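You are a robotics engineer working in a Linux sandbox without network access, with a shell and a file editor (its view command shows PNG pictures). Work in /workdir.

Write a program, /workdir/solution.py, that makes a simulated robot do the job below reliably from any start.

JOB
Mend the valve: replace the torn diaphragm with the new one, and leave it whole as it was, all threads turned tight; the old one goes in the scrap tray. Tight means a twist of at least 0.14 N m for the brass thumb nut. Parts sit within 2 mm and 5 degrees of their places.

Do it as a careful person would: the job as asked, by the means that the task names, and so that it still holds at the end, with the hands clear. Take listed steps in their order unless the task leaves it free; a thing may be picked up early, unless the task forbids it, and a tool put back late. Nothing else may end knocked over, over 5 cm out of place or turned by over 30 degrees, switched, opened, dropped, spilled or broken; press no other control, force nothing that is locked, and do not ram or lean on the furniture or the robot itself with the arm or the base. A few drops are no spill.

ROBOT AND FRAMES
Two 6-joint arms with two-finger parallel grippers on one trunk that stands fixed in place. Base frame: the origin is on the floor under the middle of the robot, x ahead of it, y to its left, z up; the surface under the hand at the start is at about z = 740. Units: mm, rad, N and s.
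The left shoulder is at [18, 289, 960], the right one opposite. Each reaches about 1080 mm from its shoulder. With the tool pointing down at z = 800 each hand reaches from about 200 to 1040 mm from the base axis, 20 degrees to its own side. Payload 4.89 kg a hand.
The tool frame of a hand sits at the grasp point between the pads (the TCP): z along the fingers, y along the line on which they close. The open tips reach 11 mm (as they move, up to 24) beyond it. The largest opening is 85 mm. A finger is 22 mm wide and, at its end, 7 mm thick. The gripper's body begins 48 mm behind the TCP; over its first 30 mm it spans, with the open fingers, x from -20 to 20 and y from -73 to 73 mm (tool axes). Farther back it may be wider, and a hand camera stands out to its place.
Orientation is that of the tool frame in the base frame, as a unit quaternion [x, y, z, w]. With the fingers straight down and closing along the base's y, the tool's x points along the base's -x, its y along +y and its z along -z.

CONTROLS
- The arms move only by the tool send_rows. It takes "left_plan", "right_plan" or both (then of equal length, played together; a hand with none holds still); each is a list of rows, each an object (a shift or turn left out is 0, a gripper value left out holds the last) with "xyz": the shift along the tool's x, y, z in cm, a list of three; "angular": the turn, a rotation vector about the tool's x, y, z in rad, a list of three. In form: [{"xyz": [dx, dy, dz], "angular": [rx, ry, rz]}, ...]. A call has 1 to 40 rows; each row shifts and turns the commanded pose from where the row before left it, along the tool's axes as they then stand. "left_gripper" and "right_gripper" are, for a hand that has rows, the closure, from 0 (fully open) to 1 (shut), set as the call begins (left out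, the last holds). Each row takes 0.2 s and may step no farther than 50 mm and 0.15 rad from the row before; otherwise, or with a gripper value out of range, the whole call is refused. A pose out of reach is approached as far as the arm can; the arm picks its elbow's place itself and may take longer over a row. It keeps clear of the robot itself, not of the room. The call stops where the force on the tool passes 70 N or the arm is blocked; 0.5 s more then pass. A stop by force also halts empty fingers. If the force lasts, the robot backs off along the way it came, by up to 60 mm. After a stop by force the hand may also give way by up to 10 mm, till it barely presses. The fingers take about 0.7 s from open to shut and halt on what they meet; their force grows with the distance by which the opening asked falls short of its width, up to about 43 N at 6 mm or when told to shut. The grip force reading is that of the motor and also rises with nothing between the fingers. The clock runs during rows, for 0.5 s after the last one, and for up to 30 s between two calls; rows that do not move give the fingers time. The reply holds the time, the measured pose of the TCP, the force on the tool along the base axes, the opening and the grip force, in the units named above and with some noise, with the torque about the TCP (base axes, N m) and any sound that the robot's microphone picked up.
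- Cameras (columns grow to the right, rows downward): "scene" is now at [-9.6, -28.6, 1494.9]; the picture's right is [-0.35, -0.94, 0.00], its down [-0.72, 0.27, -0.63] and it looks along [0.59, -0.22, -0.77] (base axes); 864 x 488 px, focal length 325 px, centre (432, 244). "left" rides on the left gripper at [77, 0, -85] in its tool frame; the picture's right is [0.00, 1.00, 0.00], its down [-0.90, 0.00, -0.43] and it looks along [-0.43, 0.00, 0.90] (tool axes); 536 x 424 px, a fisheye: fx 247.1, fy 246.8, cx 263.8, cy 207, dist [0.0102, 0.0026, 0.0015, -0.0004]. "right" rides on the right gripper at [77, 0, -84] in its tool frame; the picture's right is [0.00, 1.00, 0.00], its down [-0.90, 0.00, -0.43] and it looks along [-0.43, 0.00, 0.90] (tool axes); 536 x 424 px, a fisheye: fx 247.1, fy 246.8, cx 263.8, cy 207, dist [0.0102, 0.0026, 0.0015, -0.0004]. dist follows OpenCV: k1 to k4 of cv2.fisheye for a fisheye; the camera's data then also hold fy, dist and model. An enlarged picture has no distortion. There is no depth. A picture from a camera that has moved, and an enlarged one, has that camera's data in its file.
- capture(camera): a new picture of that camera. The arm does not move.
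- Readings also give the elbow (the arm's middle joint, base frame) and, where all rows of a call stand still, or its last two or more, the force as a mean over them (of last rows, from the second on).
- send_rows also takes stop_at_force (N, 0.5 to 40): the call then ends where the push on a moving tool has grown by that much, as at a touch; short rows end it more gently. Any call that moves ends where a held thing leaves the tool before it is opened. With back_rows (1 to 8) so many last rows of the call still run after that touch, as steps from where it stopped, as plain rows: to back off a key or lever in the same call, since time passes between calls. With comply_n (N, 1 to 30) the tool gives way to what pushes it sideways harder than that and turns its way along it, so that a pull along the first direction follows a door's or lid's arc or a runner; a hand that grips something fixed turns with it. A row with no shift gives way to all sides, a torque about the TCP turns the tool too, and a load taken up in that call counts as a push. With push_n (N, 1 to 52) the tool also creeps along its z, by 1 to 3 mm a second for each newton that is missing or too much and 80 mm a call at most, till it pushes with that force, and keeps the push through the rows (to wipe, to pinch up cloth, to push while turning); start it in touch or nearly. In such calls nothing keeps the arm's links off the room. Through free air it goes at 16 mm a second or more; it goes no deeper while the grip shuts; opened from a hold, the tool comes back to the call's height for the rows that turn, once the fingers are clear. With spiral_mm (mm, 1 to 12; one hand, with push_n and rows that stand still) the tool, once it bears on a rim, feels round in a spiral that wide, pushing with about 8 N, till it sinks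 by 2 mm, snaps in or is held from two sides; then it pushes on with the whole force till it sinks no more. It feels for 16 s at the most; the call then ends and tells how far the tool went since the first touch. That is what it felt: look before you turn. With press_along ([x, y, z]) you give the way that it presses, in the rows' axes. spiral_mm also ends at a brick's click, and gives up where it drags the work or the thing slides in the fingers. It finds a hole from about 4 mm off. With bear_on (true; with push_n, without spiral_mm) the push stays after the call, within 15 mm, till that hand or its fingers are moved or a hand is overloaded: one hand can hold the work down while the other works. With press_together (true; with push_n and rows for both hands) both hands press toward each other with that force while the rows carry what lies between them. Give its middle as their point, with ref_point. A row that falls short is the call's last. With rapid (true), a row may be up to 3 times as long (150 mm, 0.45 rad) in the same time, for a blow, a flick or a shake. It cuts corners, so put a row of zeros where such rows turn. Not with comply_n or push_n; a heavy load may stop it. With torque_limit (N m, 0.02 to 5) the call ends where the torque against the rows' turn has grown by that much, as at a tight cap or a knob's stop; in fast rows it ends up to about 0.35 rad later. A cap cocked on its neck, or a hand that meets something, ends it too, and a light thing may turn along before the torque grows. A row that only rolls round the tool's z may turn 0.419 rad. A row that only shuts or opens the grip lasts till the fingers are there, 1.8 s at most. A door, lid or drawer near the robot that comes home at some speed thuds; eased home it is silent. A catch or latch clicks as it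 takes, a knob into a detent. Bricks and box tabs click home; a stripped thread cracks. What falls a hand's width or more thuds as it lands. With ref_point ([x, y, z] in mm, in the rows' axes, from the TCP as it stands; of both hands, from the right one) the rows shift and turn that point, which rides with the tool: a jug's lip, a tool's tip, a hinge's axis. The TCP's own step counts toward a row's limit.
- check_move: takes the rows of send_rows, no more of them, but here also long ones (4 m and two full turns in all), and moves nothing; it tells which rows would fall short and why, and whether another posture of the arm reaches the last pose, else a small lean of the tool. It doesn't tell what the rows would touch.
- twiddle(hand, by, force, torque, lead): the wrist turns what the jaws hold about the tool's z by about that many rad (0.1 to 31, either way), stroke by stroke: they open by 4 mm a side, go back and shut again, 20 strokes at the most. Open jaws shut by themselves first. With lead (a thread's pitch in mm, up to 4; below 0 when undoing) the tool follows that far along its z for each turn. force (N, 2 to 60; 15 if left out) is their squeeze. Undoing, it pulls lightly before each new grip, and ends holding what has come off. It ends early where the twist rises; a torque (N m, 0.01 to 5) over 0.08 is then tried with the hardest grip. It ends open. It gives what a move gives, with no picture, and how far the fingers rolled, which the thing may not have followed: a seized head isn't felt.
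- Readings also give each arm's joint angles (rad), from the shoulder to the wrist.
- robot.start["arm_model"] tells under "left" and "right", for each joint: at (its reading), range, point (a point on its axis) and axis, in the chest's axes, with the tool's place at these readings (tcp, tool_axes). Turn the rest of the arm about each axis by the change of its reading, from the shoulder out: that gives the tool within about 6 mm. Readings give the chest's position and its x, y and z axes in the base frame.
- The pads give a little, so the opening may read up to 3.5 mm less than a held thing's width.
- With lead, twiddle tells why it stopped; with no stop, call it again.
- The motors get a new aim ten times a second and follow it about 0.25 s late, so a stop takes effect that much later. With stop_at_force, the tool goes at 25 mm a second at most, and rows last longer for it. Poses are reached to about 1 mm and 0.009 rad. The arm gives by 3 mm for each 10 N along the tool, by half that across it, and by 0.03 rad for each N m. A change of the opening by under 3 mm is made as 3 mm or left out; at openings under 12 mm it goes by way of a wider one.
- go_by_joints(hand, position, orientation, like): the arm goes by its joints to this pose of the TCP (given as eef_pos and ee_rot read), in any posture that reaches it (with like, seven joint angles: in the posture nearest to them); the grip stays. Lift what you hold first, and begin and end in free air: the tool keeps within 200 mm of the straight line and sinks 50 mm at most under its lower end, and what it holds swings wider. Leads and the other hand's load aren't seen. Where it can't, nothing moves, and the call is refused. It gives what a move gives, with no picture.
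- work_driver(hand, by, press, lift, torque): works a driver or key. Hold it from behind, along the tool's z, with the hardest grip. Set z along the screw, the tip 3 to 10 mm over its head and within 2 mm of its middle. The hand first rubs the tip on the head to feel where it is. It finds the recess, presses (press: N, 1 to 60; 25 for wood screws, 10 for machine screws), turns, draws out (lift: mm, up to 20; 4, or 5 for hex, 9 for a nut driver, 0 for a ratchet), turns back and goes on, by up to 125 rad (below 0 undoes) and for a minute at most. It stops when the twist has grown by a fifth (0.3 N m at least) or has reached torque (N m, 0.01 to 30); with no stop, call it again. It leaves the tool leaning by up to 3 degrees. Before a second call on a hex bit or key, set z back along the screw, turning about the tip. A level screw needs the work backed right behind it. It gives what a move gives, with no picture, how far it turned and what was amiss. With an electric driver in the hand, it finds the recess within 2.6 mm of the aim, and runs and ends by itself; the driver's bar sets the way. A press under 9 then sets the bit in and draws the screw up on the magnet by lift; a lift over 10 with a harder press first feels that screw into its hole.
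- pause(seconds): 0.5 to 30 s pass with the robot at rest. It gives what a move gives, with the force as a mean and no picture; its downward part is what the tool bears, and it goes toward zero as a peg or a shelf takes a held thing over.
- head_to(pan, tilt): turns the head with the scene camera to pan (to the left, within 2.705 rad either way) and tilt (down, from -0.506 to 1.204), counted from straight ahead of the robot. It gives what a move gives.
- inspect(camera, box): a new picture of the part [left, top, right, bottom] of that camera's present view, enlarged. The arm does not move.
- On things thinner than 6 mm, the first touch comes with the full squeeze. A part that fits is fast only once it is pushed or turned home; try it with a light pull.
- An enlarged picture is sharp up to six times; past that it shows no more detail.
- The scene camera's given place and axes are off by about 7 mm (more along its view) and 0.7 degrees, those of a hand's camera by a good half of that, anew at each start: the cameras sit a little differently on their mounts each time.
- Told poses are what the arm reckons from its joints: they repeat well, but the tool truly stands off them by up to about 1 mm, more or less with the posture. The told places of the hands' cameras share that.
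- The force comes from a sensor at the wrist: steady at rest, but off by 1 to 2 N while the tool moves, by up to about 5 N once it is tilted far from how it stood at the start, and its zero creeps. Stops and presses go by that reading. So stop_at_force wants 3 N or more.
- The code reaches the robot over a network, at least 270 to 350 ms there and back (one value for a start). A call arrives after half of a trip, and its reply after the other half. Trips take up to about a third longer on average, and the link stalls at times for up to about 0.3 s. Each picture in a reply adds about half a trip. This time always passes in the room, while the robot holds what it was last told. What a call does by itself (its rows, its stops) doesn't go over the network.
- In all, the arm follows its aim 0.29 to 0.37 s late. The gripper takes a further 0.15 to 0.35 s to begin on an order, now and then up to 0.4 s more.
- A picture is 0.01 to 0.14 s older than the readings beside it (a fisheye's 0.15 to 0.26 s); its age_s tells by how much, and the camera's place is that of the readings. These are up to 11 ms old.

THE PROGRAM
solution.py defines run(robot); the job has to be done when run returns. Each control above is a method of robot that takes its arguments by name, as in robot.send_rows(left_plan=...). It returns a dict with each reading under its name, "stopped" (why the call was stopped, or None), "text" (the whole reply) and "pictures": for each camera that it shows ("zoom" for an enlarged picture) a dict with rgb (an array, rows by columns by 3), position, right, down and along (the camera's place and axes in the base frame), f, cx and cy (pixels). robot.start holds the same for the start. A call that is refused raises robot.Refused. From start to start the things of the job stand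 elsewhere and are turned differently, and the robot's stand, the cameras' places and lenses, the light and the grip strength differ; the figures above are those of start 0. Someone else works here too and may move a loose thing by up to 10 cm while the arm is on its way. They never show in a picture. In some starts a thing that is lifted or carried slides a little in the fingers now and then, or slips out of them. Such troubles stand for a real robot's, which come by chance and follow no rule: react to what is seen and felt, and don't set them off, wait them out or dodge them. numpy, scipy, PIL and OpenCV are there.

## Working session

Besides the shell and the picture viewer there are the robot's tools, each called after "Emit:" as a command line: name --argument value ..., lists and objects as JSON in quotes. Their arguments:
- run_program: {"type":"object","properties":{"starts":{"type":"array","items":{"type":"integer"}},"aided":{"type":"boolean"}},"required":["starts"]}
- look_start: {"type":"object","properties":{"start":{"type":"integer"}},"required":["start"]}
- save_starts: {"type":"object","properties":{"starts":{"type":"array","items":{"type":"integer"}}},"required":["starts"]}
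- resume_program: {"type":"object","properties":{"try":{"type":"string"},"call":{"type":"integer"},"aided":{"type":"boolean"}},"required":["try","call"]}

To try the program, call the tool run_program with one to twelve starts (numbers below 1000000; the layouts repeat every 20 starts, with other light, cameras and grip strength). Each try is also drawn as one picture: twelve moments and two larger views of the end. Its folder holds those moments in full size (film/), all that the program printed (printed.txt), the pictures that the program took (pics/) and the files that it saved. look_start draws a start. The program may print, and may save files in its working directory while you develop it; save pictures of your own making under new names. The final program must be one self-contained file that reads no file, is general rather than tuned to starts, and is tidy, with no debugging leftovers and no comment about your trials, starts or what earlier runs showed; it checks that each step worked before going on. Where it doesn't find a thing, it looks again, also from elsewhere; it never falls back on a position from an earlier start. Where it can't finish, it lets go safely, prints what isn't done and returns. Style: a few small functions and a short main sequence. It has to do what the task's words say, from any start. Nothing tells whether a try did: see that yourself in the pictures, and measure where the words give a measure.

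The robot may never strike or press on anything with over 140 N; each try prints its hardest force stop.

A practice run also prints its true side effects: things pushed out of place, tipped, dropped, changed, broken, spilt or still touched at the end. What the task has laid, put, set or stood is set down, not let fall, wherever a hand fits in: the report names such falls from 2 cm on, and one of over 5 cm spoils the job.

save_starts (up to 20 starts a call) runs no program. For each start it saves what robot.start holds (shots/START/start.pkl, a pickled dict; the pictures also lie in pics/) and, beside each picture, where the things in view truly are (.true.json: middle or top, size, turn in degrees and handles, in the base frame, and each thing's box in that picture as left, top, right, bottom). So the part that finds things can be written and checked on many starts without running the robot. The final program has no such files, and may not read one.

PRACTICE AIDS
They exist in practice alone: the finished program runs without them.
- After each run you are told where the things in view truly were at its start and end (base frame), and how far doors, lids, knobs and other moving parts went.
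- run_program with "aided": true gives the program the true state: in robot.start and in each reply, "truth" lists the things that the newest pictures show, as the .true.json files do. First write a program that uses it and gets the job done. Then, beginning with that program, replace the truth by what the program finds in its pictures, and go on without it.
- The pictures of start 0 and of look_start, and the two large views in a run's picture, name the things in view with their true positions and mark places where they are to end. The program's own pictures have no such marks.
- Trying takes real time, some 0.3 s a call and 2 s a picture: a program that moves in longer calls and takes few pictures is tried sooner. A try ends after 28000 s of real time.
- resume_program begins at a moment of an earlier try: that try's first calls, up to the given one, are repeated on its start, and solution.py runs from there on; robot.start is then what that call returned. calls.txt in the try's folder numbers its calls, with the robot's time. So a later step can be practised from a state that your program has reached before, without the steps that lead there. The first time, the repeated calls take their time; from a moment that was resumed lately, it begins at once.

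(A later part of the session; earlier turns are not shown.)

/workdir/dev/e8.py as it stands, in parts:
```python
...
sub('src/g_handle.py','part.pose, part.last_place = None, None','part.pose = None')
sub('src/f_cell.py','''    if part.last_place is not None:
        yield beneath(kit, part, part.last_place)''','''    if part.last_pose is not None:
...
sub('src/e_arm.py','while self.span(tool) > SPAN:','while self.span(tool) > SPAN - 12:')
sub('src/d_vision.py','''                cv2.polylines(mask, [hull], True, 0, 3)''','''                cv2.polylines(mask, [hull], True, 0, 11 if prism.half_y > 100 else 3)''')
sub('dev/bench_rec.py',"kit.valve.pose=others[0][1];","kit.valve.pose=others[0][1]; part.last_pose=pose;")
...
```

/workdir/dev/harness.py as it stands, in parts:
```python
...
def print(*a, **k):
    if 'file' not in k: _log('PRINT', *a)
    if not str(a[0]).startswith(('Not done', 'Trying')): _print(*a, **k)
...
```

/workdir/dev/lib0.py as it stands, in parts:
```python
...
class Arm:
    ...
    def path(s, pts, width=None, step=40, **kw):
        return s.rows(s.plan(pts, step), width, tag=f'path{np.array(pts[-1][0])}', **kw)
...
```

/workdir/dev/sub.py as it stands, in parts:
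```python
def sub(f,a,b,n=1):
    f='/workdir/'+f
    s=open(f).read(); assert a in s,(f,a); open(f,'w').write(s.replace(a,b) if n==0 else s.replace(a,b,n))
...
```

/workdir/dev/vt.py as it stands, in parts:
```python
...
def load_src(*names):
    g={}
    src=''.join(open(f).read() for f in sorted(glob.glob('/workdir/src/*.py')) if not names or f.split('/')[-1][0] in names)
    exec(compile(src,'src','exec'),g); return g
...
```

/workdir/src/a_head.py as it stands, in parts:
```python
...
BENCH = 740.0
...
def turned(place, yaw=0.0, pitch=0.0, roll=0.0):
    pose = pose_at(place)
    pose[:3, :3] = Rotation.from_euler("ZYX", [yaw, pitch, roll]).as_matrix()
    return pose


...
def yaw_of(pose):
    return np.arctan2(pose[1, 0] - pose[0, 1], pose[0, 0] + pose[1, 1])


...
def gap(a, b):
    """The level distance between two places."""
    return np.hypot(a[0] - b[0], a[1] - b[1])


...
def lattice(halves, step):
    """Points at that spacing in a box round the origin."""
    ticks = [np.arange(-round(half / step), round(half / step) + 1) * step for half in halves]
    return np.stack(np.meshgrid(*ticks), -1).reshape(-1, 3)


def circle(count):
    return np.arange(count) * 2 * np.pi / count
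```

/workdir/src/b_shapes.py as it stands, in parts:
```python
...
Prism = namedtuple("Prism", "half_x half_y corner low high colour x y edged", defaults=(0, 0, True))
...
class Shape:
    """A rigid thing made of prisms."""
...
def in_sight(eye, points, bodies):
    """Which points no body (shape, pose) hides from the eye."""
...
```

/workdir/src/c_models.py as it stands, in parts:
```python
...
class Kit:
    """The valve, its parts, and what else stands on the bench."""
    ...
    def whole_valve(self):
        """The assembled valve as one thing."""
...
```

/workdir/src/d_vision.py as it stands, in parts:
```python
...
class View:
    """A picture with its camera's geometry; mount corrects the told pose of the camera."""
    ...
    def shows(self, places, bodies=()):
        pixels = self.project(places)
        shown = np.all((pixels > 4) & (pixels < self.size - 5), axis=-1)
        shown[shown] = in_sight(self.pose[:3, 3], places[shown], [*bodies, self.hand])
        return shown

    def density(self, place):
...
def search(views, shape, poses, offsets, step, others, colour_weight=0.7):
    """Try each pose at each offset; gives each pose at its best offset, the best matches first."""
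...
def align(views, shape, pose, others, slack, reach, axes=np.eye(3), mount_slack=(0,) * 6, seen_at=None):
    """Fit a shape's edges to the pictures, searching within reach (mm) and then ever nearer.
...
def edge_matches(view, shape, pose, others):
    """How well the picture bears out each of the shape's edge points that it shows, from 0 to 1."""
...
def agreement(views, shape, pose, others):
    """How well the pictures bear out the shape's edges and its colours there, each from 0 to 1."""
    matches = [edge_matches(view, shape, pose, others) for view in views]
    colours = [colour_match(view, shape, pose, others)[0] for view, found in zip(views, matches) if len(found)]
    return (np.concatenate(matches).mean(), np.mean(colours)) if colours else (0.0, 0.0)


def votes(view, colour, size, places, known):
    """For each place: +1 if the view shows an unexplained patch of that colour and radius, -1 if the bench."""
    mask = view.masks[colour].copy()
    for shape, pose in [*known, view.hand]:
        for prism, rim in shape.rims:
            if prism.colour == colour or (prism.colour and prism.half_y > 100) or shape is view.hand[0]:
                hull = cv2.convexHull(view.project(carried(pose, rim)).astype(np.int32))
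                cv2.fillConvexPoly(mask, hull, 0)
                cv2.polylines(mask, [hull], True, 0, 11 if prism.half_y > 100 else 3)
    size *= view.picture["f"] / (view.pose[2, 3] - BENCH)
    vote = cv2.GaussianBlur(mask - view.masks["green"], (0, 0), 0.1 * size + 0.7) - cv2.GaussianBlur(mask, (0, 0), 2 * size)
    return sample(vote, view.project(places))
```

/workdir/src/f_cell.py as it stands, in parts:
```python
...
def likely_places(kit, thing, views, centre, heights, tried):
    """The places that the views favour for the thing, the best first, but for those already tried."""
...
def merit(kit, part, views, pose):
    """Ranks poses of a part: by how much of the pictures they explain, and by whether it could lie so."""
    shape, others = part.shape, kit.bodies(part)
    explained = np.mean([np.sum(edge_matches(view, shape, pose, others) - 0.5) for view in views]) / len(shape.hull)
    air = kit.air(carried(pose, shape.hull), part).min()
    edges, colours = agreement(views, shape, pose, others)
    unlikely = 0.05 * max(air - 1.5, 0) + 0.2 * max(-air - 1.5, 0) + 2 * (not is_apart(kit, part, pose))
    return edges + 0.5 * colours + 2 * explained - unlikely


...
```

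```bash
cd /workdir && cat dev/harness.py dev/redo.py dev/sum.sh build.sh dev/sub.py dev/s_drop.py; grep -h "standing leaflet" runs/03[2-4]*/log.txt | cut -c1-220 | head -70
```

```text
# ================================================================ development harness
import time as _time, sys as _sys, pickle as _pickle, traceback as _tb
np.set_printoptions(precision=2, suppress=True, linewidth=220)
_DEV = dict(truth={}, n=0, clock=0, t0=_time.time(), cell=None, k=0)
_LOG = open('log.txt', 'w')
def _log(*a):
    print(f"[{_DEV['n']:4d} {_DEV['clock']:5.0f}s {_time.time()-_DEV['t0']:5.0f}r]", *a, file=_LOG, flush=True)
_print = print
def print(*a, **k):
    if 'file' not in k: _log('PRINT', *a)
    if not str(a[0]).startswith(('Not done', 'Trying')): _print(*a, **k)
_TN = {'cover': 'valve cover', 'front thumb nut': 'brass thumb nut', 'back thumb nut': 'brass thumb nut'}
def _truth(part, near=None):
    n = _TN.get(part.name, part.name)
    c = [t for t in _DEV['truth'] if n in t['name'] and 'centre' in t]
    if not c: return None
    return min(c, key=lambda t: np.linalg.norm(np.array(t['centre']) - near)) if near is not None else c[0]
def _err(part, pose):
    if pose is None: return 'None'
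    mid = carried(pose, part.shape.middle + ((0, -5.5, 0) if 'cylinder' in part.name else 0)); t = _truth(part, mid)
    s = f"at {mid} tilt {np.degrees(tilt_of(pose)):.1f} yaw {np.degrees(yaw_of(pose)):.1f}"
    return s + (f" | err {mid - t['centre']} tilt {t.get('tilt')} yaw {t['yaw']}" if t else '')
def _overlay(view, shape, pose, others, tag):
    im = view.picture['rgb'].copy()
    if pose is not None:
        for u, v in seen_edges(view, shape, pose, others)[1]: cv2.circle(im, (int(u * 8), int(v * 8)), 8, (255, 0, 255), -1, cv2.LINE_AA, 3)
    _DEV['k'] += 1
    cv2.imwrite(f"ov_{_DEV['k']:03d}_{_DEV['n']}_{tag.replace(' ', '_')}.jpg", im[..., ::-1])
class _Robot:
    def __init__(s, r): s._r = r; s.start = r.start; s.Refused = r.Refused; _DEV['truth'] = r.start.get('truth', [])
    def __getattr__(s, k):
        def call(**kw):
            if _DEV['n'] > _DEV.get('limit', 1400): raise RuntimeError('call limit')
            r = getattr(s._r, k)(**kw); _DEV['n'] += 1; _DEV['clock'] = r.get('clock', _DEV['clock']); _DEV['truth'] = r.get('truth', _DEV['truth'])
            h = 'right' if 'right_plan' in kw or kw.get('hand') == 'right' else 'left'
            if 'clock' in r and ('spiral_mm' in kw or r['stopped'] and 'changed by as' not in r['stopped'] or r.get('heard') or _DEV.get('verbose')):
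                _log('   call', k, h, np.array(r[h + '_eef_pos']), 'F', r[h + '_contact_force'], 'o', r[h + '_opening'], (r['stopped'] or '')[:70], r.get('heard') or '')
            return r
        return call
def _wrap(name, after):
    f = globals()[name]
    def g(*a, **k):
        try: r = f(*a, **k)
        except (Trouble, Stuck) as e:
            _log(name, 'raised', e); raise
        after(r, *a, **k); return r
    g.__name__ = name
    globals()[name] = g
def _a_agree(r, views, shape, pose, others): _DEV['agree'] = (np.array(r), views, shape, pose, others)
def _last(tag, save=False):
    r, views, shape, pose, others = _DEV['agree']
    for v in views: _overlay(v, shape, pose, others, tag)
    if save: _pickle.dump([(v.picture, v.pose, v.hand[1], [tuple(q) for q in v.hand[0].prisms]) for v in views] + [pose, [([tuple(q) for q in s.prisms], p) for s, p in others], _DEV['truth']], open(f"dump_{_DEV['k']:03d}.pkl", 'wb'))
    return f"agree {r} ov{_DEV['k']}"
_wrap('agreement', _a_agree)
_wrap('calibrate', lambda r, cell, arm, t: _log('calibrate', arm.name, t.pose[:3, 3], f"{np.degrees(yaw_of(t.pose)):.2f}", arm.mount[:3, 3], _last('calib')))
_wrap('recognise_standing', lambda r, kit, t, views, place: _log('standing', t.name, len(views), _err(t, r), r is not None and (agreement(views, t.shape, r, kit.bodies(t)), _last(t.name, True))[1]))
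_wrap('recognise_part', lambda r, kit, t, views, place: _log('recognise', t.name, place, _err(t, r), _last('rec ' + t.name, True)))
_wrap('confirm', lambda r, kit, t, views: _log('confirm', t.name, len(views), _err(t, _DEV['agree'][3]), r, _last('conf ' + t.name, not r or _DEV.get('dump'))))
_wrap('check_hold', lambda r, arm: _log('hold', arm.load.name, carried(arm.hold, arm.load.shape.middle), f"lean {np.degrees(lean_of(arm.hold)):.1f}", _err(arm.load, arm.pose @ arm.hold).split('|')[-1], r, _last('hold ' + arm.load.name, not r or _DEV.get('dump'))))
_wrap('take', lambda r, arm, part, tool, w: _log('take', part.name, carried(arm.hold, part.shape.middle), f"lean {np.degrees(lean_of(arm.hold)):.1f} o {arm.opening}"))
_wrap('best_grasp', lambda r, cell, p, arms: _log('grasp', p.name, r[0].name, r[1][:3, 3], np.degrees(r[0].coordinates(r[1])[3:]), r[2]))
_wrap('lower', lambda r, arm, tool, b, f: _log('lower', arm.load.name, f"{r:.2f}", 'xy', (arm.pose - tool)[:2, 3], 'F', arm.force))
_wrap('insert', lambda r, arm, seat: _log('inserted', _err(arm.load, seat)))
_wrap('turn_nut', lambda r, kit, arm, nut, way, sq, **o: _log('stroke', way, f"o {arm.opening} F {arm.force - r}", _err(nut, nut.pose).split('|')[-1]))
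_cf = comes_free
def comes_free(arm, unloaded):
    z = arm.pose[2, 3]; r = _cf(arm, unloaded); _log('pull', r, f'dF {arm.force[2] - unloaded[2]:.1f} dz {arm.pose[2, 3] - z:.2f} o {arm.opening}', arm.stopped or ''); return r
_wrap('looks_bare', lambda r, arm, spot: r or _log('not bare', spot))
for _n in ('take_off', 'throw_away', 'put_in', 'look_into', 'screw_on', 'tighten'):
    _wrap(_n, lambda r, cell, p, _n=_n: (_log('=====', _n, p.name, _err(p, p.pose)), _save(cell)))
def _save(cell):
    _pickle.dump(dict(poses={t.name: t.pose for t in cell.kit.things}, mounts=[a.mount for a in cell.arms], riders=[t.name for t in cell.kit.riders], start=_DEV['start']), open(f"state_{_DEV['n']}.pkl", 'wb'))
def _restore(cell, path):
    d = _pickle.load(open(path, 'rb'))
    for t in cell.kit.things: t.pose = d['poses'][t.name]
    for a, m in zip(cell.arms, d['mounts']): a.mount = m
    cell.kit.riders = [t for t in cell.kit.riders if d['riders'] and (d['riders'] == 2 or t.name in d['riders'])]
def _resume(robot, path, start=None):
    d = _pickle.load(open(path, 'rb'))
    robot.start = _DEV['start'] = d.get('start') or _pickle.load(open(f'/workdir/shots/{start}/start.pkl', 'rb'))
    cell = Cell(robot); _restore(cell, path)
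    r = robot.pause(seconds=0.5)
    for a in cell.arms: a.note(r)
    return cell
def _steps(cell, a, b=None):
    for step, part in plan(cell.kit)[a:b]: persist(cell, step, part)
_run = run
def run(robot):
    _DEV['start'] = dict(robot.start)
    try:
        (globals().get('_scenario') or _run)(_Robot(robot))
    except Exception:
        _log(_tb.format_exc()[-900:])
    _log('end')
"""re-run confirm / hold fits on dumps: redo.py run [filter]"""
from vt import *
import os,re
G=load_src(); globals().update(G)
def load_dump(f):
    d=pickle.load(open(f,'rb')); pose,others,truth=d[-3:]
    views=[]
    for pic,vp,hp,hpr in d[:-3]:
        v=View(pic,np.eye(4),(Shape(*[Prism(*q) for q in hpr]),hp)); v.pose=vp; views.append(v)
    others=[(Shape(*[Prism(*q) for q in pr]),p) for pr,p in others]
    k=f[-7:-4]; tag=os.path.basename(glob.glob(os.path.dirname(f)+f'/ov_{k}_*')[0])[:-4].split('_',3)[2:]
    kind=tag[0] if tag[0] in('hold','conf','rec') else tag[1].split('_')[0]
    name=os.path.basename(glob.glob(os.path.dirname(f)+f'/ov_{k}_*')[0])[:-4].split('_',4)[4].replace('_',' ')
    return views,pose,others,truth,kind,name
TN={'cover':'valve cover','front thumb nut':'brass thumb nut','back thumb nut':'brass thumb nut'}
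def err(part,pose,truth):
    mid=carried(pose,part.shape.middle+((0,-5.5,0) if 'cyl' in part.name else 0))
    c=[t for t in truth if TN.get(part.name,part.name) in t['name'] and 'centre' in t]
    return mid-min(c,key=lambda t:np.linalg.norm(mid-t['centre']))['centre'] if c else None
if __name__=='__main__':
    kit=Kit(); ims=[]
    for f in sorted(sum([glob.glob(f'/workdir/runs/{r}*/dump_*.pkl') for r in sys.argv[1].split(',')],[])):
        views,pose,others,truth,kind,name=load_dump(f)
        if len(sys.argv)>2 and not re.search(sys.argv[2],kind+' '+name+' '+f): continue
        part=next(t for t in kit.things if t.name==name); e0=err(part,pose,truth)
        if kind=='conf':
            part.pose=pose; kit.bodies=lambda *a: others; ok=confirm(kit,part,views); p=part.pose if ok else pose
        elif kind=='hold':
            class A: pass
            a=A(); a.load=part; a.pose=views[0].hand[1]; a.hold=np.linalg.inv(a.pose)@pose; a.look_at=lambda *x: views[0]; ok=check_hold(a); p=a.pose@a.hold
        else: continue
        print(f[14:17],f[-7:-4],kind,name,ok,'old',e0,'new',err(part,p,truth),f"tilt {np.degrees(tilt_of(p)):.1f} yaw {np.degrees(yaw_of(p)):.1f}",np.array(agreement(views,part.shape,p,others)))
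        ims.append(overlay(G,views[0],part.shape,p,1,others))
    if ims: sheet(ims[:15],5,size=330)
#!/bin/bash
# sum.sh RUN : short account of each start
for d in /workdir/runs/$1_start*; do echo "--- $(basename $d) $(tail -1 $d/log.txt | cut -c1-20)"; grep -E "INJECT|left the tool|PRINT (Try|Stop|While)|recognise|False|passed its limit|Error|blocked" $d/log.txt | grep -v "slipped out" | sed -E 's/ at \[[^]]*\]//; s/yaw [-0-9.]*//g; s/ +/ /g; s/ [0-9]+s [0-9]+r\]/]/' | cut -c1-${2:-125} | tail -n +2 | head -${3:-14}; done
#!/bin/bash
# build.sh [extra files...]  -> solution.py
cd /workdir; cat src/*.py "$@" > solution.py; python3 -m py_compile solution.py && wc -l solution.py
def sub(f,a,b,n=1):
    f='/workdir/'+f
    s=open(f).read(); assert a in s,(f,a); open(f,'w').write(s.replace(a,b) if n==0 else s.replace(a,b,n))
def cut(f,a,b,new):
    f='/workdir/'+f; s=open(f).read(); i=s.index(a); j=s.index(b,i); open(f,'w').write(s[:i]+new+s[j:])
_rng = None
def _scenario(robot):
    global _rng
    _rng = np.random.default_rng(int(abs(sum(robot.start['left_eef_pos']) * 10)) + _DEV.get('salt', 0))
    send = Arm.send
    def dropping(self, rows, opening=None, **o):
        moving = sum(np.abs(r.get('xyz', [0])).sum() for r in rows)
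        if self.load and _DEV.get('drops', 0) < 4 and len(rows) >= 4 and moving > 2 and 'push_n' not in o and _rng.random() < (0.14 if o.get('stop_at_force') == 25 else 0.03):
            k = int(_rng.integers(1, len(rows) - 1)); part = self.load
            send(self, rows[:k], **o)
            _DEV['drops'] = _DEV.get('drops', 0) + 1
            _log('INJECT drop', part.name, carried(self.pose @ self.hold, part.shape.middle) - _DEV['cell'].kit.valve.pose[:3, 3])
            send(self, rows[k:k + 2], min(85, self.width + 8)); send(self, [{}], self.width - 7)
        send(self, rows, opening, **o)
    Arm.send = dropping
    init = Cell.__init__
    def keep(self, robot): init(self, robot); _DEV['cell'] = self
    Cell.__init__ = keep
    _run(robot)
[  55   118s   231r] standing leaflet 2 at [806.58 -23.09 872.75] tilt 60.0 yaw -8.7 | err [-19.42   2.91  -0.25] tilt 0 yaw -98.0 agree [0.68 0.67] ov14
[  55   113s   175r] standing leaflet 2 at [1147.36  113.8   872.75] tilt 60.0 yaw 100.7 | err [124.36 158.8   -0.25] tilt 0 yaw -94.0 agree [0.46 0.79] ov14
[  55   121s   231r] standing leaflet 2 at [890.76  35.84 872.75] tilt 60.0 yaw -3.1 | err [-18.24   6.84  -0.25] tilt 0 yaw -93.0 agree [0.7  0.73] ov14
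[  55   116s   207r] standing leaflet 2 at [906.55 -70.51 872.75] tilt 60.0 yaw -2.1 | err [-20.45   0.49  -0.25] tilt 0 yaw -92.0 agree [0.69 0.6 ] ov14
[  55   116s   195r] standing leaflet 2 at [841.92  48.25 872.75] tilt 60.0 yaw -0.7 | err [-20.08   3.25  -0.25] tilt 0 yaw -91.0 agree [0.69 0.73] ov14
[  55   117s   160r] standing leaflet 2 at [906.94  59.55 872.75] tilt 60.0 yaw 0.2 | err [-19.06   1.55  -0.25] tilt 0 yaw -90.0 agree [0.67 0.7 ] ov14
[  55   118s   219r] standing leaflet 2 at [1108.53  350.01  872.75] tilt 60.0 yaw 177.0 | err [138.53 317.01  -0.25] tilt 0 yaw -87.0 agree [0.44 0.74] ov14
[  55   118s   181r] standing leaflet 2 at [938.85  50.39 872.75] tilt 60.0 yaw 3.1 | err [-20.15   1.39  -0.25] tilt 0 yaw -87.0 agree [0.71 0.75] ov14
[  52   113s   183r] standing leaflet 2 at [1218.31  427.13  872.75] tilt 60.0 yaw 173.7 | err [162.31 245.13  -0.25] tilt 0 yaw -96.0 agree [0.53 0.8 ] ov13
[  55   121s   194r] standing leaflet 2 at [937.86 168.96 872.75] tilt 60.0 yaw -6.3 | err [-20.14  -0.04  -0.25] tilt 0 yaw -96.0 agree [0.62 0.69] ov14
[  55   115s   192r] standing leaflet 2 at [919.02 315.31 872.75] tilt 60.0 yaw 138.6 | err [-26.98 147.31  -0.25] tilt 0 yaw -101.0 agree [0.41 0.9 ] ov14
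[  55   122s   240r] standing leaflet 2 at [1080.44  418.01  872.75] tilt 60.0 yaw 177.8 | err [152.44 318.01  -0.25] tilt 0 yaw -95.0 agree [0.38 0.81] ov14
[  56   125s   181r] standing leaflet 2 at [907.59 234.5  872.75] tilt 60.0 yaw -7.7 | err [-21.41   0.5   -0.25] tilt 0 yaw -98.0 agree [0.62 0.56] ov14
[  55   108s   169r] standing leaflet 2 at [1154.59  264.15  872.75] tilt 60.0 yaw 176.5 | err [148.59 200.15  -0.25] tilt 0 yaw -96.0 agree [0.54 0.77] ov14
[  55   117s   181r] standing leaflet 2 at [1011.54  318.    872.75] tilt 60.0 yaw -177.5 | err [ 68.54 157.    -0.25] tilt 0 yaw -95.0 agree [0.49 0.83] ov14
[  55   108s   162r] standing leaflet 2 at [958.48 -51.19 872.75] tilt 60.0 yaw 0.9 | err [-21.52  -1.19  -0.25] tilt 0 yaw -89.0 agree [0.63 0.6 ] ov14
[  55   121s   206r] standing leaflet 2 at [876.28  99.23 872.75] tilt 60.0 yaw -8.3 | err [-18.72   7.23  -0.25] tilt 0 yaw -99.0 agree [0.59 0.7 ] ov14
[  55   116s   165r] standing leaflet 2 at [904.81  48.31 872.75] tilt 60.0 yaw -1.8 | err [-18.19   0.31  -0.25] tilt 0 yaw -91.0 agree [0.65 0.65] ov14
[  55   116s   183r] standing leaflet 2 at [965.95  93.5  872.75] tilt 60.0 yaw 0.8 | err [-18.05   3.5   -0.25] tilt 0 yaw -89.0 agree [0.69 0.59] ov14
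[  55   123s   186r] standing leaflet 2 at [846.53  57.2  872.75] tilt 60.0 yaw -15.1 | err [-16.47   9.2   -0.25] tilt 0 yaw -105.0 agree [0.68 0.77] ov14
[  55   112s   177r] standing leaflet 2 at [807.91 -20.14 872.75] tilt 60.0 yaw -8.5 | err [-18.09   5.86  -0.25] tilt 0 yaw -98.0 agree [0.63 0.68] ov14
[  56   119s   190r] standing leaflet 2 at [1002.05  -43.85  872.75] tilt 60.0 yaw -3.7 | err [-20.95   1.15  -0.25] tilt 0 yaw -94.0 agree [0.55 0.6 ] ov14
[  55   110s   170r] standing leaflet 2 at [890.1   34.52 872.75] tilt 60.0 yaw -3.0 | err [-18.9    5.52  -0.25] tilt 0 yaw -93.0 agree [0.66 0.72] ov14
[  55   117s   191r] standing leaflet 2 at [908.47 -69.37 872.75] tilt 60.0 yaw -1.8 | err [-18.53   1.63  -0.25] tilt 0 yaw -92.0 agree [0.65 0.64] ov14
[  55   110s   217r] standing leaflet 2 at [843.14  47.28 872.75] tilt 60.0 yaw -0.9 | err [-18.86   2.28  -0.25] tilt 0 yaw -91.0 agree [0.62 0.73] ov14
[  55   112s   209r] standing leaflet 2 at [906.82  57.21 872.75] tilt 60.0 yaw -0.3 | err [-19.18  -0.79  -0.25] tilt 0 yaw -90.0 agree [0.63 0.7 ] ov14
[  55   121s   235r] standing leaflet 2 at [951.8   33.14 872.75] tilt 60.0 yaw 2.6 | err [-18.2   -0.86  -0.25] tilt 0 yaw -87.0 agree [0.63 0.56] ov14
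[  55   119s   217r] standing leaflet 2 at [940.09  49.8  872.75] tilt 60.0 yaw 2.8 | err [-18.91   0.8   -0.25] tilt 0 yaw -87.0 agree [0.67 0.72] ov14
[  52   119s   220r] standing leaflet 2 at [1038.08  186.11  872.75] tilt 60.0 yaw -6.3 | err [-17.92   4.11  -0.25] tilt 0 yaw -96.0 agree [0.57 0.61] ov13
[  55   113s   206r] standing leaflet 2 at [991.78 260.7  872.75] tilt 60.0 yaw 118.7 | err [33.78 91.7  -0.25] tilt 0 yaw -96.0 agree [0.45 0.92] ov14
[  55   115s   204r] standing leaflet 2 at [925.27 168.34 872.75] tilt 60.0 yaw -10.8 | err [-20.73   0.34  -0.25] tilt 0 yaw -101.0 agree [0.62 0.71] ov14
[  55   114s   218r] standing leaflet 2 at [886.49 267.88 872.75] tilt 60.0 yaw 159.4 | err [-41.51 167.88  -0.25] tilt 0 yaw -95.0 agree [0.44 0.74] ov14
[  55   121s   224r] standing leaflet 2 at [1085.13  416.34  872.75] tilt 60.0 yaw 172.8 | err [156.13 182.34  -0.25] tilt 0 yaw -98.0 agree [0.51 0.82] ov14
[  55   113s   205r] standing leaflet 2 at [1157.57  267.54  872.75] tilt 60.0 yaw 175.5 | err [151.57 203.54  -0.25] tilt 0 yaw -96.0 agree [0.49 0.81] ov14
[  55   123s   239r] standing leaflet 2 at [904.36 389.42 872.75] tilt 60.0 yaw 158.8 | err [-38.64 228.42  -0.25] tilt 0 yaw -95.0 agree [0.54 0.84] ov14
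[  55   111s   197r] standing leaflet 2 at [960.69 -48.45 872.75] tilt 60.0 yaw 1.2 | err [-19.31   0.55  -0.25] tilt 0 yaw -89.0 agree [0.58 0.56] ov14
```

```bash
cd /workdir && cat dev/vt.py | head -60; cat dev/sheet.py; ls runs/03[2-4]*/ov_*leaflet* | wc -l; for d in runs/032_start141 runs/032_start146 runs/032_start140; do ls $d/ov_*leaflet* $d/dump_01[3-6].pkl; done; python3 dev/sheet.py a.png 3 1 runs/032_start141/ov_*leaflet* runs/032_start146/ov_*leaflet* runs/032_start140/ov_*leaflet*
```

```text
import sys, json, pickle, time
import numpy as np, cv2
from PIL import Image
np.set_printoptions(precision=2, suppress=True, linewidth=200)
import glob
def load_src(*names):
    g={}
    src=''.join(open(f).read() for f in sorted(glob.glob('/workdir/src/*.py')) if not names or f.split('/')[-1][0] in names)
    exec(compile(src,'src','exec'),g); return g
def load_pic(path):
    d=json.load(open(path.replace('.png','.json')))
    for k in ('position','right','down','along'): d[k]=np.array(d[k],float)
    d['rgb']=np.array(Image.open(path).convert('RGB')); return d
def overlay(G, view, shape, pose, scale=2, others=(), crop=True, img=None, col=(255,0,255)):
    im=cv2.resize(view.picture['rgb'],None,fx=scale,fy=scale,interpolation=cv2.INTER_CUBIC) if img is None else img
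    _,px,_=G['seen_edges'](view,shape,pose,others)
    for u,v in (px+0.5)*scale-0.5: cv2.circle(im,(int(u*8),int(v*8)),8,col,-1,cv2.LINE_AA,3)
    if crop and len(px):
        a=np.maximum((px.min(0)-12)*scale,0).astype(int); b=((px.max(0)+12)*scale).astype(int); im=im[a[1]:b[1],a[0]:b[0]]
    return im
def sheet(ims, cols, name='a.png', size=None):
    if size: ims=[cv2.resize(i,None,fx=size/max(i.shape[:2]),fy=size/max(i.shape[:2]),interpolation=cv2.INTER_AREA) for i in ims]
    w=max(i.shape[1] for i in ims); h=max(i.shape[0] for i in ims); rows=-(-len(ims)//cols)
    W=np.zeros((h*rows,w*cols,3),np.uint8)
    for k,i in enumerate(ims): W[(k//cols)*h:(k//cols)*h+i.shape[0],(k%cols)*w:(k%cols)*w+i.shape[1]]=i
    Image.fromarray(W).save('/workdir/pics/'+name)
import sys
from PIL import Image, ImageDraw
# usage: sheet.py out cols scale files...
out, cols, scale = sys.argv[1], int(sys.argv[2]), float(sys.argv[3])
ims=[Image.open(f).convert('RGB') for f in sys.argv[4:]]
ims=[i.resize((int(i.width*scale),int(i.height*scale)),Image.LANCZOS) if scale!=1 else i for i in ims]
w=max(i.width for i in ims); h=max(i.height for i in ims)
rows=(len(ims)+cols-1)//cols
W=Image.new('RGB',(w*cols,h*rows))
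for k,i in enumerate(ims):
    ImageDraw.Draw(i).text((3,3),sys.argv[4+k].split('/')[-1],fill=(255,0,255))
    W.paste(i,((k%cols)*w,(k//cols)*h))
W.save('/workdir/pics/'+out)
72
runs/032_start141/dump_014.pkl
runs/032_start141/dump_016.pkl
runs/032_start141/ov_013_55_leaflet.jpg
runs/032_start141/ov_014_55_leaflet.jpg
runs/032_start146/dump_014.pkl
runs/032_start146/dump_016.pkl
runs/032_start146/ov_013_55_leaflet.jpg
runs/032_start146/ov_014_55_leaflet.jpg
runs/032_start140/dump_014.pkl
runs/032_start140/dump_016.pkl
runs/032_start140/ov_013_55_leaflet.jpg
runs/032_start140/ov_014_55_leaflet.jpg
```

View /workdir/pics/a.png

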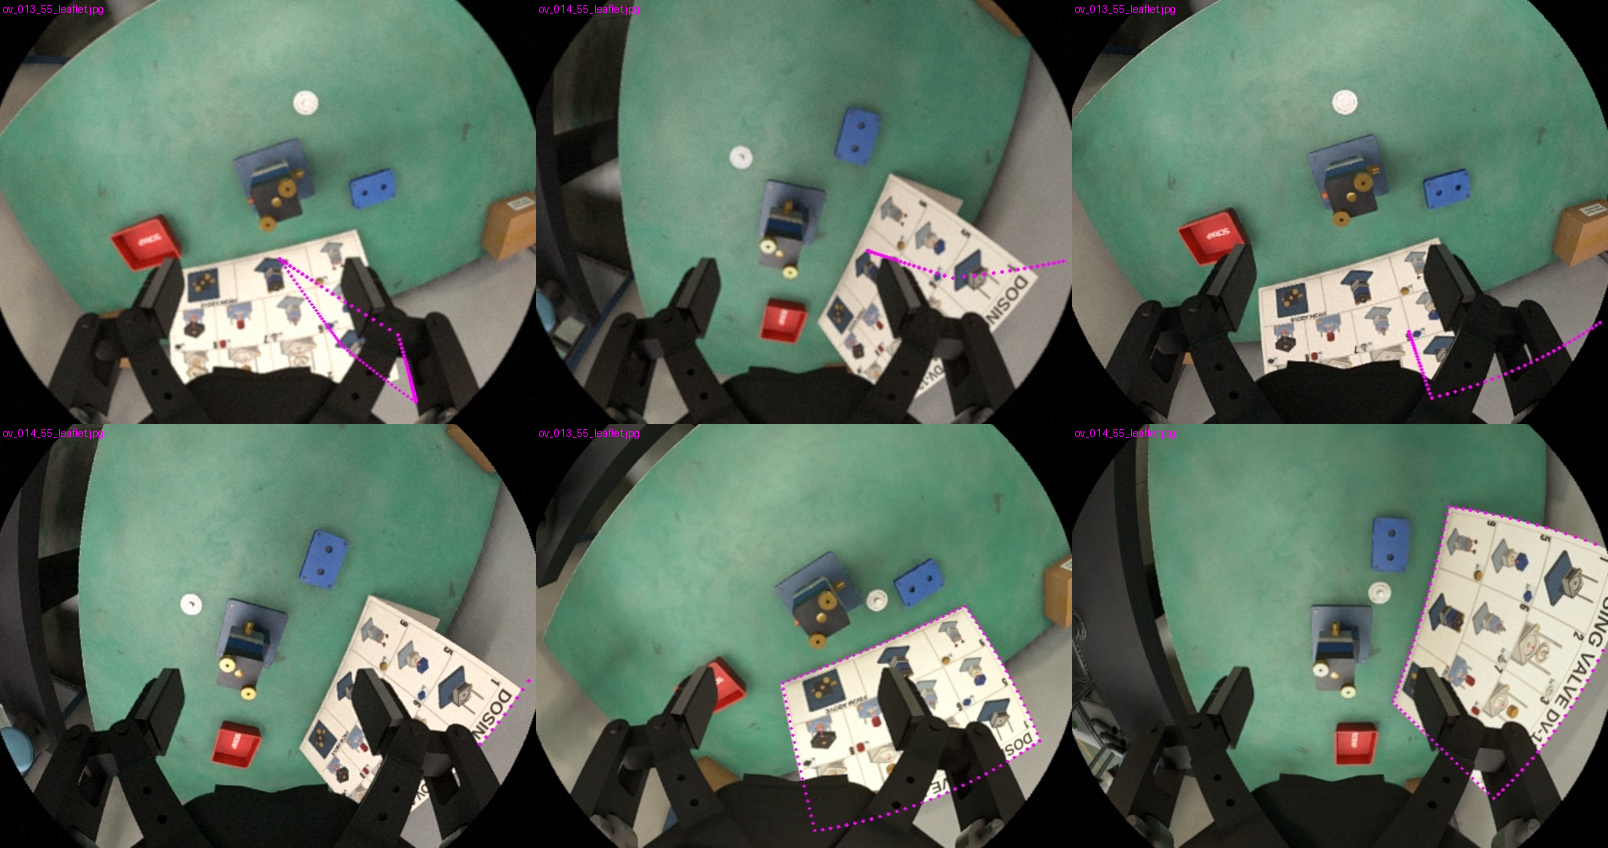

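```bash
cd /workdir/dev && cat > t14.py <<'EOF'
from vt import *
import os,re
G=load_src(); globals().update(G)
def load(f):
    d=pickle.load(open(f,'rb')); pose,others,truth=d[-3:]
    views=[]
    for pic,vp,hp,hpr in d[:-3]:
        v=View(pic,np.eye(4),(Shape(*[Prism(*q) for q in hpr]),hp)); v.pose=vp; views.append(v)
    return views,pose,[(Shape(*[Prism(*q) for q in pr]),p) for pr,p in others],truth
def cases(pat='leaflet',runs='03[2-4]'):
    for ov in sorted(glob.glob(f'/workdir/runs/{runs}*/ov_*_{pat}.jpg')):
        f=os.path.dirname(ov)+'/dump_'+os.path.basename(ov)[3:6]+'.pkl'
        if os.path.exists(f): yield f
if __name__=='__main__':
  for f in list(cases())[int(sys.argv[1])::int(sys.argv[2])]:
    views,pose,others,truth=load(f); kit=Kit(); L=kit.leaflet; kit.bodies=lambda *a: others
    t=next(t for t in truth if 'leaflet' in t['name'] and 'centre' in t)
    V=others[0][1][:3,3]
    places=list(likely_places(kit,L,views,V,[143],[]))
    true=turned((t['centre'][0]-19,t['centre'][1],BENCH),np.radians(t['yaw']+90))@L.stance
    true=align(views,L.shape,true,others,(8,8,0,0,0,0.1),20)[0]
    print(f[14:26],[np.round(p[:2]-true[:2,3]).tolist() for p in places],'true',np.array(agreement(views,L.shape,true,others)),[len(edge_matches(v,L.shape,true,others)) for v in views],'got',np.array(agreement(views,L.shape,pose,others)),[len(edge_matches(v,L.shape,pose,others)) for v in views], 'BAD' if gap(pose[:3,3],true[:3,3])>30 else '')
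EOF
(python3 t14.py 0 2 > /tmp/a0 &  python3 t14.py 1 2 > /tmp/a1; wait); sort /tmp/a0 /tmp/a1 | cut -c1-170
```

```text
032_start140 [[-32.0, 115.0], [42.0, 107.0], [88.0, 266.0]] true [0.68 0.67] [129, 128] got [0.68 0.67] [129, 128] 
032_start141 [[-62.0, 42.0], [88.0, 403.0], [54.0, 143.0]] true [0.61 0.63] [150, 150] got [0.46 0.79] [150, 74] BAD
032_start142 [[-51.0, 91.0], [-52.0, -97.0], [55.0, 210.0]] true [0.7  0.73] [129, 110] got [0.7  0.73] [129, 110] 
032_start143 [[-49.0, 79.0], [84.0, 356.0], [-76.0, -73.0]] true [0.69 0.6 ] [135, 150] got [0.69 0.6 ] [135, 150] 
032_start144 [[-32.0, 69.0], [7.0, -95.0], [81.0, 188.0]] true [0.69 0.73] [127, 111] got [0.69 0.73] [127, 111] 
032_start145 [[-49.0, 99.0], [8.0, -13.0], [81.0, 231.0]] true [0.67 0.7 ] [129, 130] got [0.67 0.7 ] [129, 130] 
032_start146 [[-91.0, 54.0], [35.0, 417.0], [14.0, 176.0]] true [0.55 0.54] [150, 150] got [0.44 0.74] [100, 18] BAD
032_start147 [[-36.0, 62.0], [22.0, -85.0], [88.0, 173.0]] true [0.71 0.75] [129, 120] got [0.71 0.75] [129, 120] 
032_start148 [[-74.0, -23.0], [-107.0, 135.0], [51.0, 215.0]] true [0.58 0.63] [129, 140] got [0.53 0.8 ] [100, 18] BAD
032_start149 [[-50.0, 55.0], [-67.0, -111.0], [60.0, 195.0]] true [0.62 0.69] [150, 108] got [0.62 0.69] [150, 108] 
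032_start150 [[-46.0, 76.0], [-9.0, -61.0], [61.0, 203.0]] true [0.59 0.67] [150, 100] got [0.41 0.9 ] [117, 113] BAD
032_start151 [[-79.0, 22.0], [80.0, 415.0], [10.0, 148.0]] true [0.59 0.54] [129, 150] got [0.38 0.81] [100, 24] BAD
033_start152 [[-76.0, 11.0], [-68.0, -140.0], [71.0, 277.0]] true [0.62 0.56] [150, 116] got [0.62 0.56] [150, 116] 
033_start153 [[-56.0, 87.0], [54.0, 300.0], [-97.0, -88.0]] true [0.62 0.58] [129, 134] got [0.54 0.77] [100, 20] BAD
033_start154 [[-45.0, 70.0], [-1.0, -67.0], [61.0, 207.0]] true [0.6  0.67] [150, 105] got [0.49 0.83] [86, 24] BAD
033_start155 [[-56.0, 43.0], [80.0, 403.0], [6.0, 19.0]] true [0.62 0.6 ] [150, 150] got [0.63 0.6 ] [150, 150] 
033_start156 [[-44.0, 80.0], [-27.0, -98.0], [65.0, 204.0]] true [0.59 0.68] [150, 103] got [0.59 0.7 ] [150, 103] 
033_start157 [[-64.0, 113.0], [-42.0, -28.0], [41.0, 249.0]] true [0.66 0.65] [129, 120] got [0.65 0.65] [129, 120] 
033_start158 [[-75.0, 13.0], [32.0, 311.0], [-92.0, 166.0]] true [0.69 0.59] [129, 150] got [0.69 0.59] [129, 150] 
033_start159 [[-24.0, 77.0], [-3.0, -34.0], [94.0, 216.0]] true [0.69 0.74] [149, 113] got [0.68 0.77] [150, 112] 
033_start160 [[-26.0, 93.0], [20.0, -34.0], [84.0, 230.0]] true [0.63 0.68] [129, 126] got [0.63 0.68] [129, 126] 
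033_start161 [[-63.0, 44.0], [84.0, 406.0], [49.0, 155.0]] true [0.55 0.6 ] [150, 150] got [0.55 0.6 ] [150, 150] 
033_start162 [[-43.0, 66.0], [-8.0, -100.0], [46.0, 202.0]] true [0.66 0.72] [129, 101] got [0.66 0.72] [129, 101] 
033_start163 [[-20.0, 75.0], [-65.0, -82.0], [82.0, 344.0]] true [0.65 0.64] [150, 150] got [0.65 0.64] [150, 150] 
034_start164 [[-30.0, 60.0], [20.0, -108.0], [69.0, 189.0]] true [0.62 0.73] [127, 109] got [0.62 0.73] [127, 109] 
034_start165 [[-30.0, 66.0], [52.0, -32.0], [74.0, 220.0]] true [0.63 0.7 ] [129, 126] got [0.63 0.7 ] [129, 126] 
034_start166 [[-64.0, 81.0], [37.0, 403.0], [-81.0, -71.0]] true [0.62 0.56] [150, 150] got [0.63 0.56] [150, 150] 
034_start167 [[-38.0, 61.0], [19.0, -89.0], [84.0, 183.0]] true [0.67 0.72] [129, 118] got [0.67 0.72] [129, 118] 
034_start168 [[-80.0, -26.0], [-96.0, 129.0], [54.0, 86.0]] true [0.58 0.61] [129, 138] got [0.57 0.61] [129, 138] 
034_start169 [[-34.0, 47.0], [-2.0, -106.0], [60.0, 195.0]] true [0.61 0.74] [150, 105] got [0.45 0.92] [150, 108] BAD
034_start170 [[-41.0, 72.0], [-16.0, -96.0], [63.0, 207.0]] true [0.61 0.71] [150, 104] got [0.62 0.71] [150, 104] 
034_start171 [[-64.0, 14.0], [58.0, 249.0], [80.0, 420.0]] true [0.51 0.64] [129, 150] got [0.44 0.74] [100, 46] BAD
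034_start172 [[-63.0, 51.0], [-78.0, -121.0], [68.0, 242.0]] true [0.62 0.61] [150, 119] got [0.51 0.82] [100, 24] BAD
034_start173 [[-39.0, 66.0], [-89.0, -97.0], [53.0, 300.0]] true [0.64 0.62] [129, 136] got [0.49 0.81] [100, 21] BAD
034_start174 [[-45.0, 71.0], [4.0, -62.0], [61.0, 204.0]] true [0.58 0.69] [150, 102] got [0.54 0.84] [62, 70] BAD
034_start175 [[-76.0, 60.0], [77.0, 423.0], [41.0, 167.0]] true [0.57 0.56] [150, 150] got [0.58 0.56] [150, 150] 
```

```bash
cd /workdir/dev && python3 - <<'EOF'
from sub import *
sub('src/d_vision.py','''        shown[shown] = in_sight(self.pose[:3, 3], places[shown], [*bodies, self.hand])
        return shown
''','''        eye = self.pose[:3, 3]
        rays = places[shown] - eye
        before_hand = eye + rays * np.minimum(1, 170 / np.linalg.norm(rays, axis=1, keepdims=True))
        shown[shown] = in_sight(eye, places[shown], bodies) & in_sight(eye, before_hand, [self.hand])
        return shown
''')
sub('src/d_vision.py','''def votes(view''','''def evidence(views, shape, pose, others):
    """The shape's edge points that the pictures bear out less those they do not, for its size."""
    return np.mean([np.sum(edge_matches(view, shape, pose, others) - 0.5) for view in views]) / len(shape.hull)


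def votes(view''')
sub('src/f_cell.py','''    explained = np.mean([np.sum(edge_matches(view, shape, pose, others) - 0.5) for view in views]) / len(shape.hull)
''','')
sub('src/f_cell.py','2 * explained - unlikely','2 * evidence(views, shape, pose, others) - unlikely')
EOF
cat > t15.py <<'EOF'
from t14 import *
name=sys.argv[3]
for f in list(cases(name.replace(' ','_')))[int(sys.argv[1])::int(sys.argv[2])]:
    views,pose,others,truth=load(f); kit=Kit(); kit.bodies=lambda *a: others
    L=kit.whole_valve() if name=='valve' else next(t for t in kit.things if t.name==name)
    V=others[0][1][:3,3] if others else np.array([680,50,BENCH])
    true=pose
    if name=='leaflet':
        t=next(t for t in truth if 'leaflet' in t['name'] and 'centre' in t)
        true=turned((t['centre'][0]-19,t['centre'][1],BENCH),np.radians(t['yaw']+90))@L.stance
        true=align(views,L.shape,true,others,(8,8,0,0,0,0.1),20)[0]
    shape=L.shape; step = 4 if shape.radius < 120 else 10
    out=[]
    for k,place in enumerate(likely_places(kit,L,views,V,[L.stance[2,3]+10],[]) if len(views)>1 else [pose[:3,3]]):
        poses = [turned((*place[:2], BENCH), yaw) @ L.stance for yaw in circle(36)]
        for j,p in enumerate(search(views, shape, poses, lattice((14 * step, 14 * step, 0), step), step, others)[:4]):
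            p = align(views, shape, p, others, (8, 8, 0, 0, 0, 0.1), 2 * step)[0]
            out.append((gap(p[:3,3],true[:3,3])<12 and abs(np.sin(yaw_of(p)-yaw_of(true)))<0.1,k,j,*agreement(views,shape,p,others),evidence(views,shape,p,others)))
    good=[o for o in out if o[0]]; bad=[o for o in out if not o[0]]
    fmt=lambda o:'%d/%d e%.2f c%.2f ev%.3f'%o[1:]
    print(f[14:26],len(views),'good',fmt(max(good,key=lambda o:o[5])) if good else None,'| bad',fmt(max(bad,key=lambda o:o[5])) if bad else None,'|',fmt(max(bad,key=lambda o:o[3])) if bad else None,flush=True)
EOF
time (python3 t15.py 0 2 leaflet > /tmp/a0 &  python3 t15.py 1 2 leaflet > /tmp/a1; wait); sort /tmp/a0 /tmp/a1 | cut -c1-170
```

```text
032_start140 2 good 0/0 e0.85 c0.87 ev0.074 | bad 0/2 e0.45 c0.90 ev-0.003 | 0/1 e0.46 c0.73 ev-0.003
032_start141 2 good 0/0 e0.92 c0.88 ev0.077 | bad 1/2 e0.42 c0.60 ev-0.007 | 1/2 e0.42 c0.60 ev-0.007
032_start142 2 good 0/0 e0.89 c0.91 ev0.076 | bad 1/2 e0.59 c0.94 ev0.016 | 2/3 e0.73 c1.00 ev0.011
032_start143 2 good 0/1 e0.92 c0.84 ev0.086 | bad 2/3 e0.67 c0.82 ev0.017 | 2/3 e0.67 c0.82 ev0.017
032_start144 2 good 0/0 e0.86 c0.91 ev0.076 | bad 2/1 e0.70 c0.76 ev0.037 | 2/1 e0.70 c0.76 ev0.037
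032_start145 2 good 0/1 e0.89 c0.89 ev0.084 | bad 1/1 e0.67 c0.97 ev0.032 | 2/1 e0.71 c1.00 ev0.009
032_start146 2 good 0/3 e0.80 c0.82 ev0.054 | bad 1/1 e0.55 c0.54 ev0.005 | 1/1 e0.55 c0.54 ev0.005
032_start147 2 good 0/1 e0.86 c0.89 ev0.081 | bad 2/0 e0.72 c0.72 ev0.048 | 2/0 e0.72 c0.72 ev0.048
032_start148 2 good 1/3 e0.77 c0.88 ev0.053 | bad 0/2 e0.53 c0.84 ev0.005 | 0/2 e0.53 c0.84 ev0.005
032_start149 2 good 1/1 e0.76 c0.86 ev0.056 | bad 2/0 e0.47 c0.76 ev-0.003 | 2/1 e0.48 c0.74 ev-0.004
032_start150 2 good 0/0 e0.76 c0.84 ev0.054 | bad 2/3 e0.54 c0.73 ev0.008 | 2/3 e0.54 c0.73 ev0.008
032_start151 2 good 0/0 e0.87 c0.78 ev0.062 | bad 1/0 e0.52 c1.00 ev0.003 | 1/0 e0.52 c1.00 ev0.003
033_start152 2 good 0/0 e0.86 c0.81 ev0.071 | bad 1/2 e0.59 c0.75 ev0.005 | 1/2 e0.59 c0.75 ev0.005
033_start153 2 good 0/0 e0.82 c0.87 ev0.060 | bad 2/2 e0.45 c0.71 ev-0.005 | 2/2 e0.45 c0.71 ev-0.005
033_start154 2 good 0/0 e0.76 c0.85 ev0.056 | bad 1/2 e0.54 c0.74 ev0.005 | 1/2 e0.54 c0.74 ev0.005
033_start155 2 good 2/1 e0.95 c0.80 ev0.089 | bad 1/0 e0.51 c0.85 ev0.001 | 1/0 e0.51 c0.85 ev0.001
033_start156 2 good 0/0 e0.78 c0.87 ev0.060 | bad 1/2 e0.60 c0.65 ev0.010 | 2/1 e0.67 c1.00 ev0.007
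033_start157 2 good 0/0 e0.87 c0.90 ev0.071 | bad 1/2 e0.51 c0.78 ev0.002 | 1/2 e0.51 c0.78 ev0.002
033_start158 2 good 0/0 e0.96 c0.82 ev0.092 | bad 1/0 e0.96 c1.00 ev0.014 | 1/0 e0.96 c1.00 ev0.014
033_start159 2 good 0/1 e0.84 c0.89 ev0.077 | bad 2/0 e0.46 c1.00 ev-0.002 | 0/3 e0.46 c0.80 ev-0.007
033_start160 2 good 1/0 e0.83 c0.85 ev0.072 | bad 2/2 e0.55 c0.71 ev0.011 | 2/2 e0.55 c0.71 ev0.011
033_start161 2 good 0/0 e0.89 c0.84 ev0.067 | bad 1/2 e0.52 c0.69 ev0.004 | 1/2 e0.52 c0.69 ev0.004
033_start162 2 good 0/0 e0.84 c0.86 ev0.066 | bad 2/1 e0.63 c0.73 ev0.024 | 2/1 e0.63 c0.73 ev0.024
033_start163 2 good 0/0 e0.85 c0.84 ev0.078 | bad 1/3 e0.63 c0.86 ev0.015 | 1/3 e0.63 c0.86 ev0.015
034_start164 2 good 0/0 e0.84 c0.86 ev0.071 | bad 2/2 e0.64 c0.74 ev0.026 | 2/1 e0.64 c0.90 ev0.010
034_start165 2 good 0/0 e0.76 c0.85 ev0.064 | bad 1/2 e0.66 c0.73 ev0.018 | 1/2 e0.66 c0.73 ev0.018
034_start166 2 good 0/0 e0.89 c0.81 ev0.076 | bad 2/3 e0.47 c0.33 ev-0.004 | 2/3 e0.47 c0.33 ev-0.004
034_start167 2 good 0/0 e0.87 c0.86 ev0.080 | bad 2/1 e0.66 c0.76 ev0.034 | 2/1 e0.66 c0.76 ev0.034
034_start168 2 good 0/0 e0.80 c0.89 ev0.055 | bad 2/3 e0.57 c0.97 ev0.006 | 2/3 e0.57 c0.97 ev0.006
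034_start169 2 good 1/0 e0.76 c0.87 ev0.061 | bad 2/1 e0.50 c0.95 ev-0.001 | 2/1 e0.50 c0.95 ev-0.001
034_start170 2 good 0/1 e0.77 c0.87 ev0.057 | bad 1/2 e0.44 c0.78 ev-0.006 | 2/1 e0.47 c0.76 ev-0.007
034_start171 2 good 0/1 e0.89 c0.84 ev0.069 | bad 2/0 e0.57 c1.00 ev0.007 | 2/0 e0.57 c1.00 ev0.007
034_start172 2 good 0/0 e0.77 c0.78 ev0.056 | bad 2/1 e0.56 c0.96 ev0.005 | 2/1 e0.56 c0.96 ev0.005
034_start173 2 good 1/0 e0.87 c0.83 ev0.074 | bad 0/2 e0.58 c0.77 ev0.009 | 0/2 e0.58 c0.77 ev0.009
034_start174 2 good 0/0 e0.77 c0.86 ev0.056 | bad 1/2 e0.48 c0.75 ev-0.001 | 1/2 e0.48 c0.75 ev-0.001
034_start175 2 good 0/0 e0.94 c0.83 ev0.079 | bad 1/0 e0.54 c0.94 ev0.005 | 1/0 e0.54 c0.94 ev0.005
real	1m8.138s
user	2m12.649s
sys	0m0.751s
```

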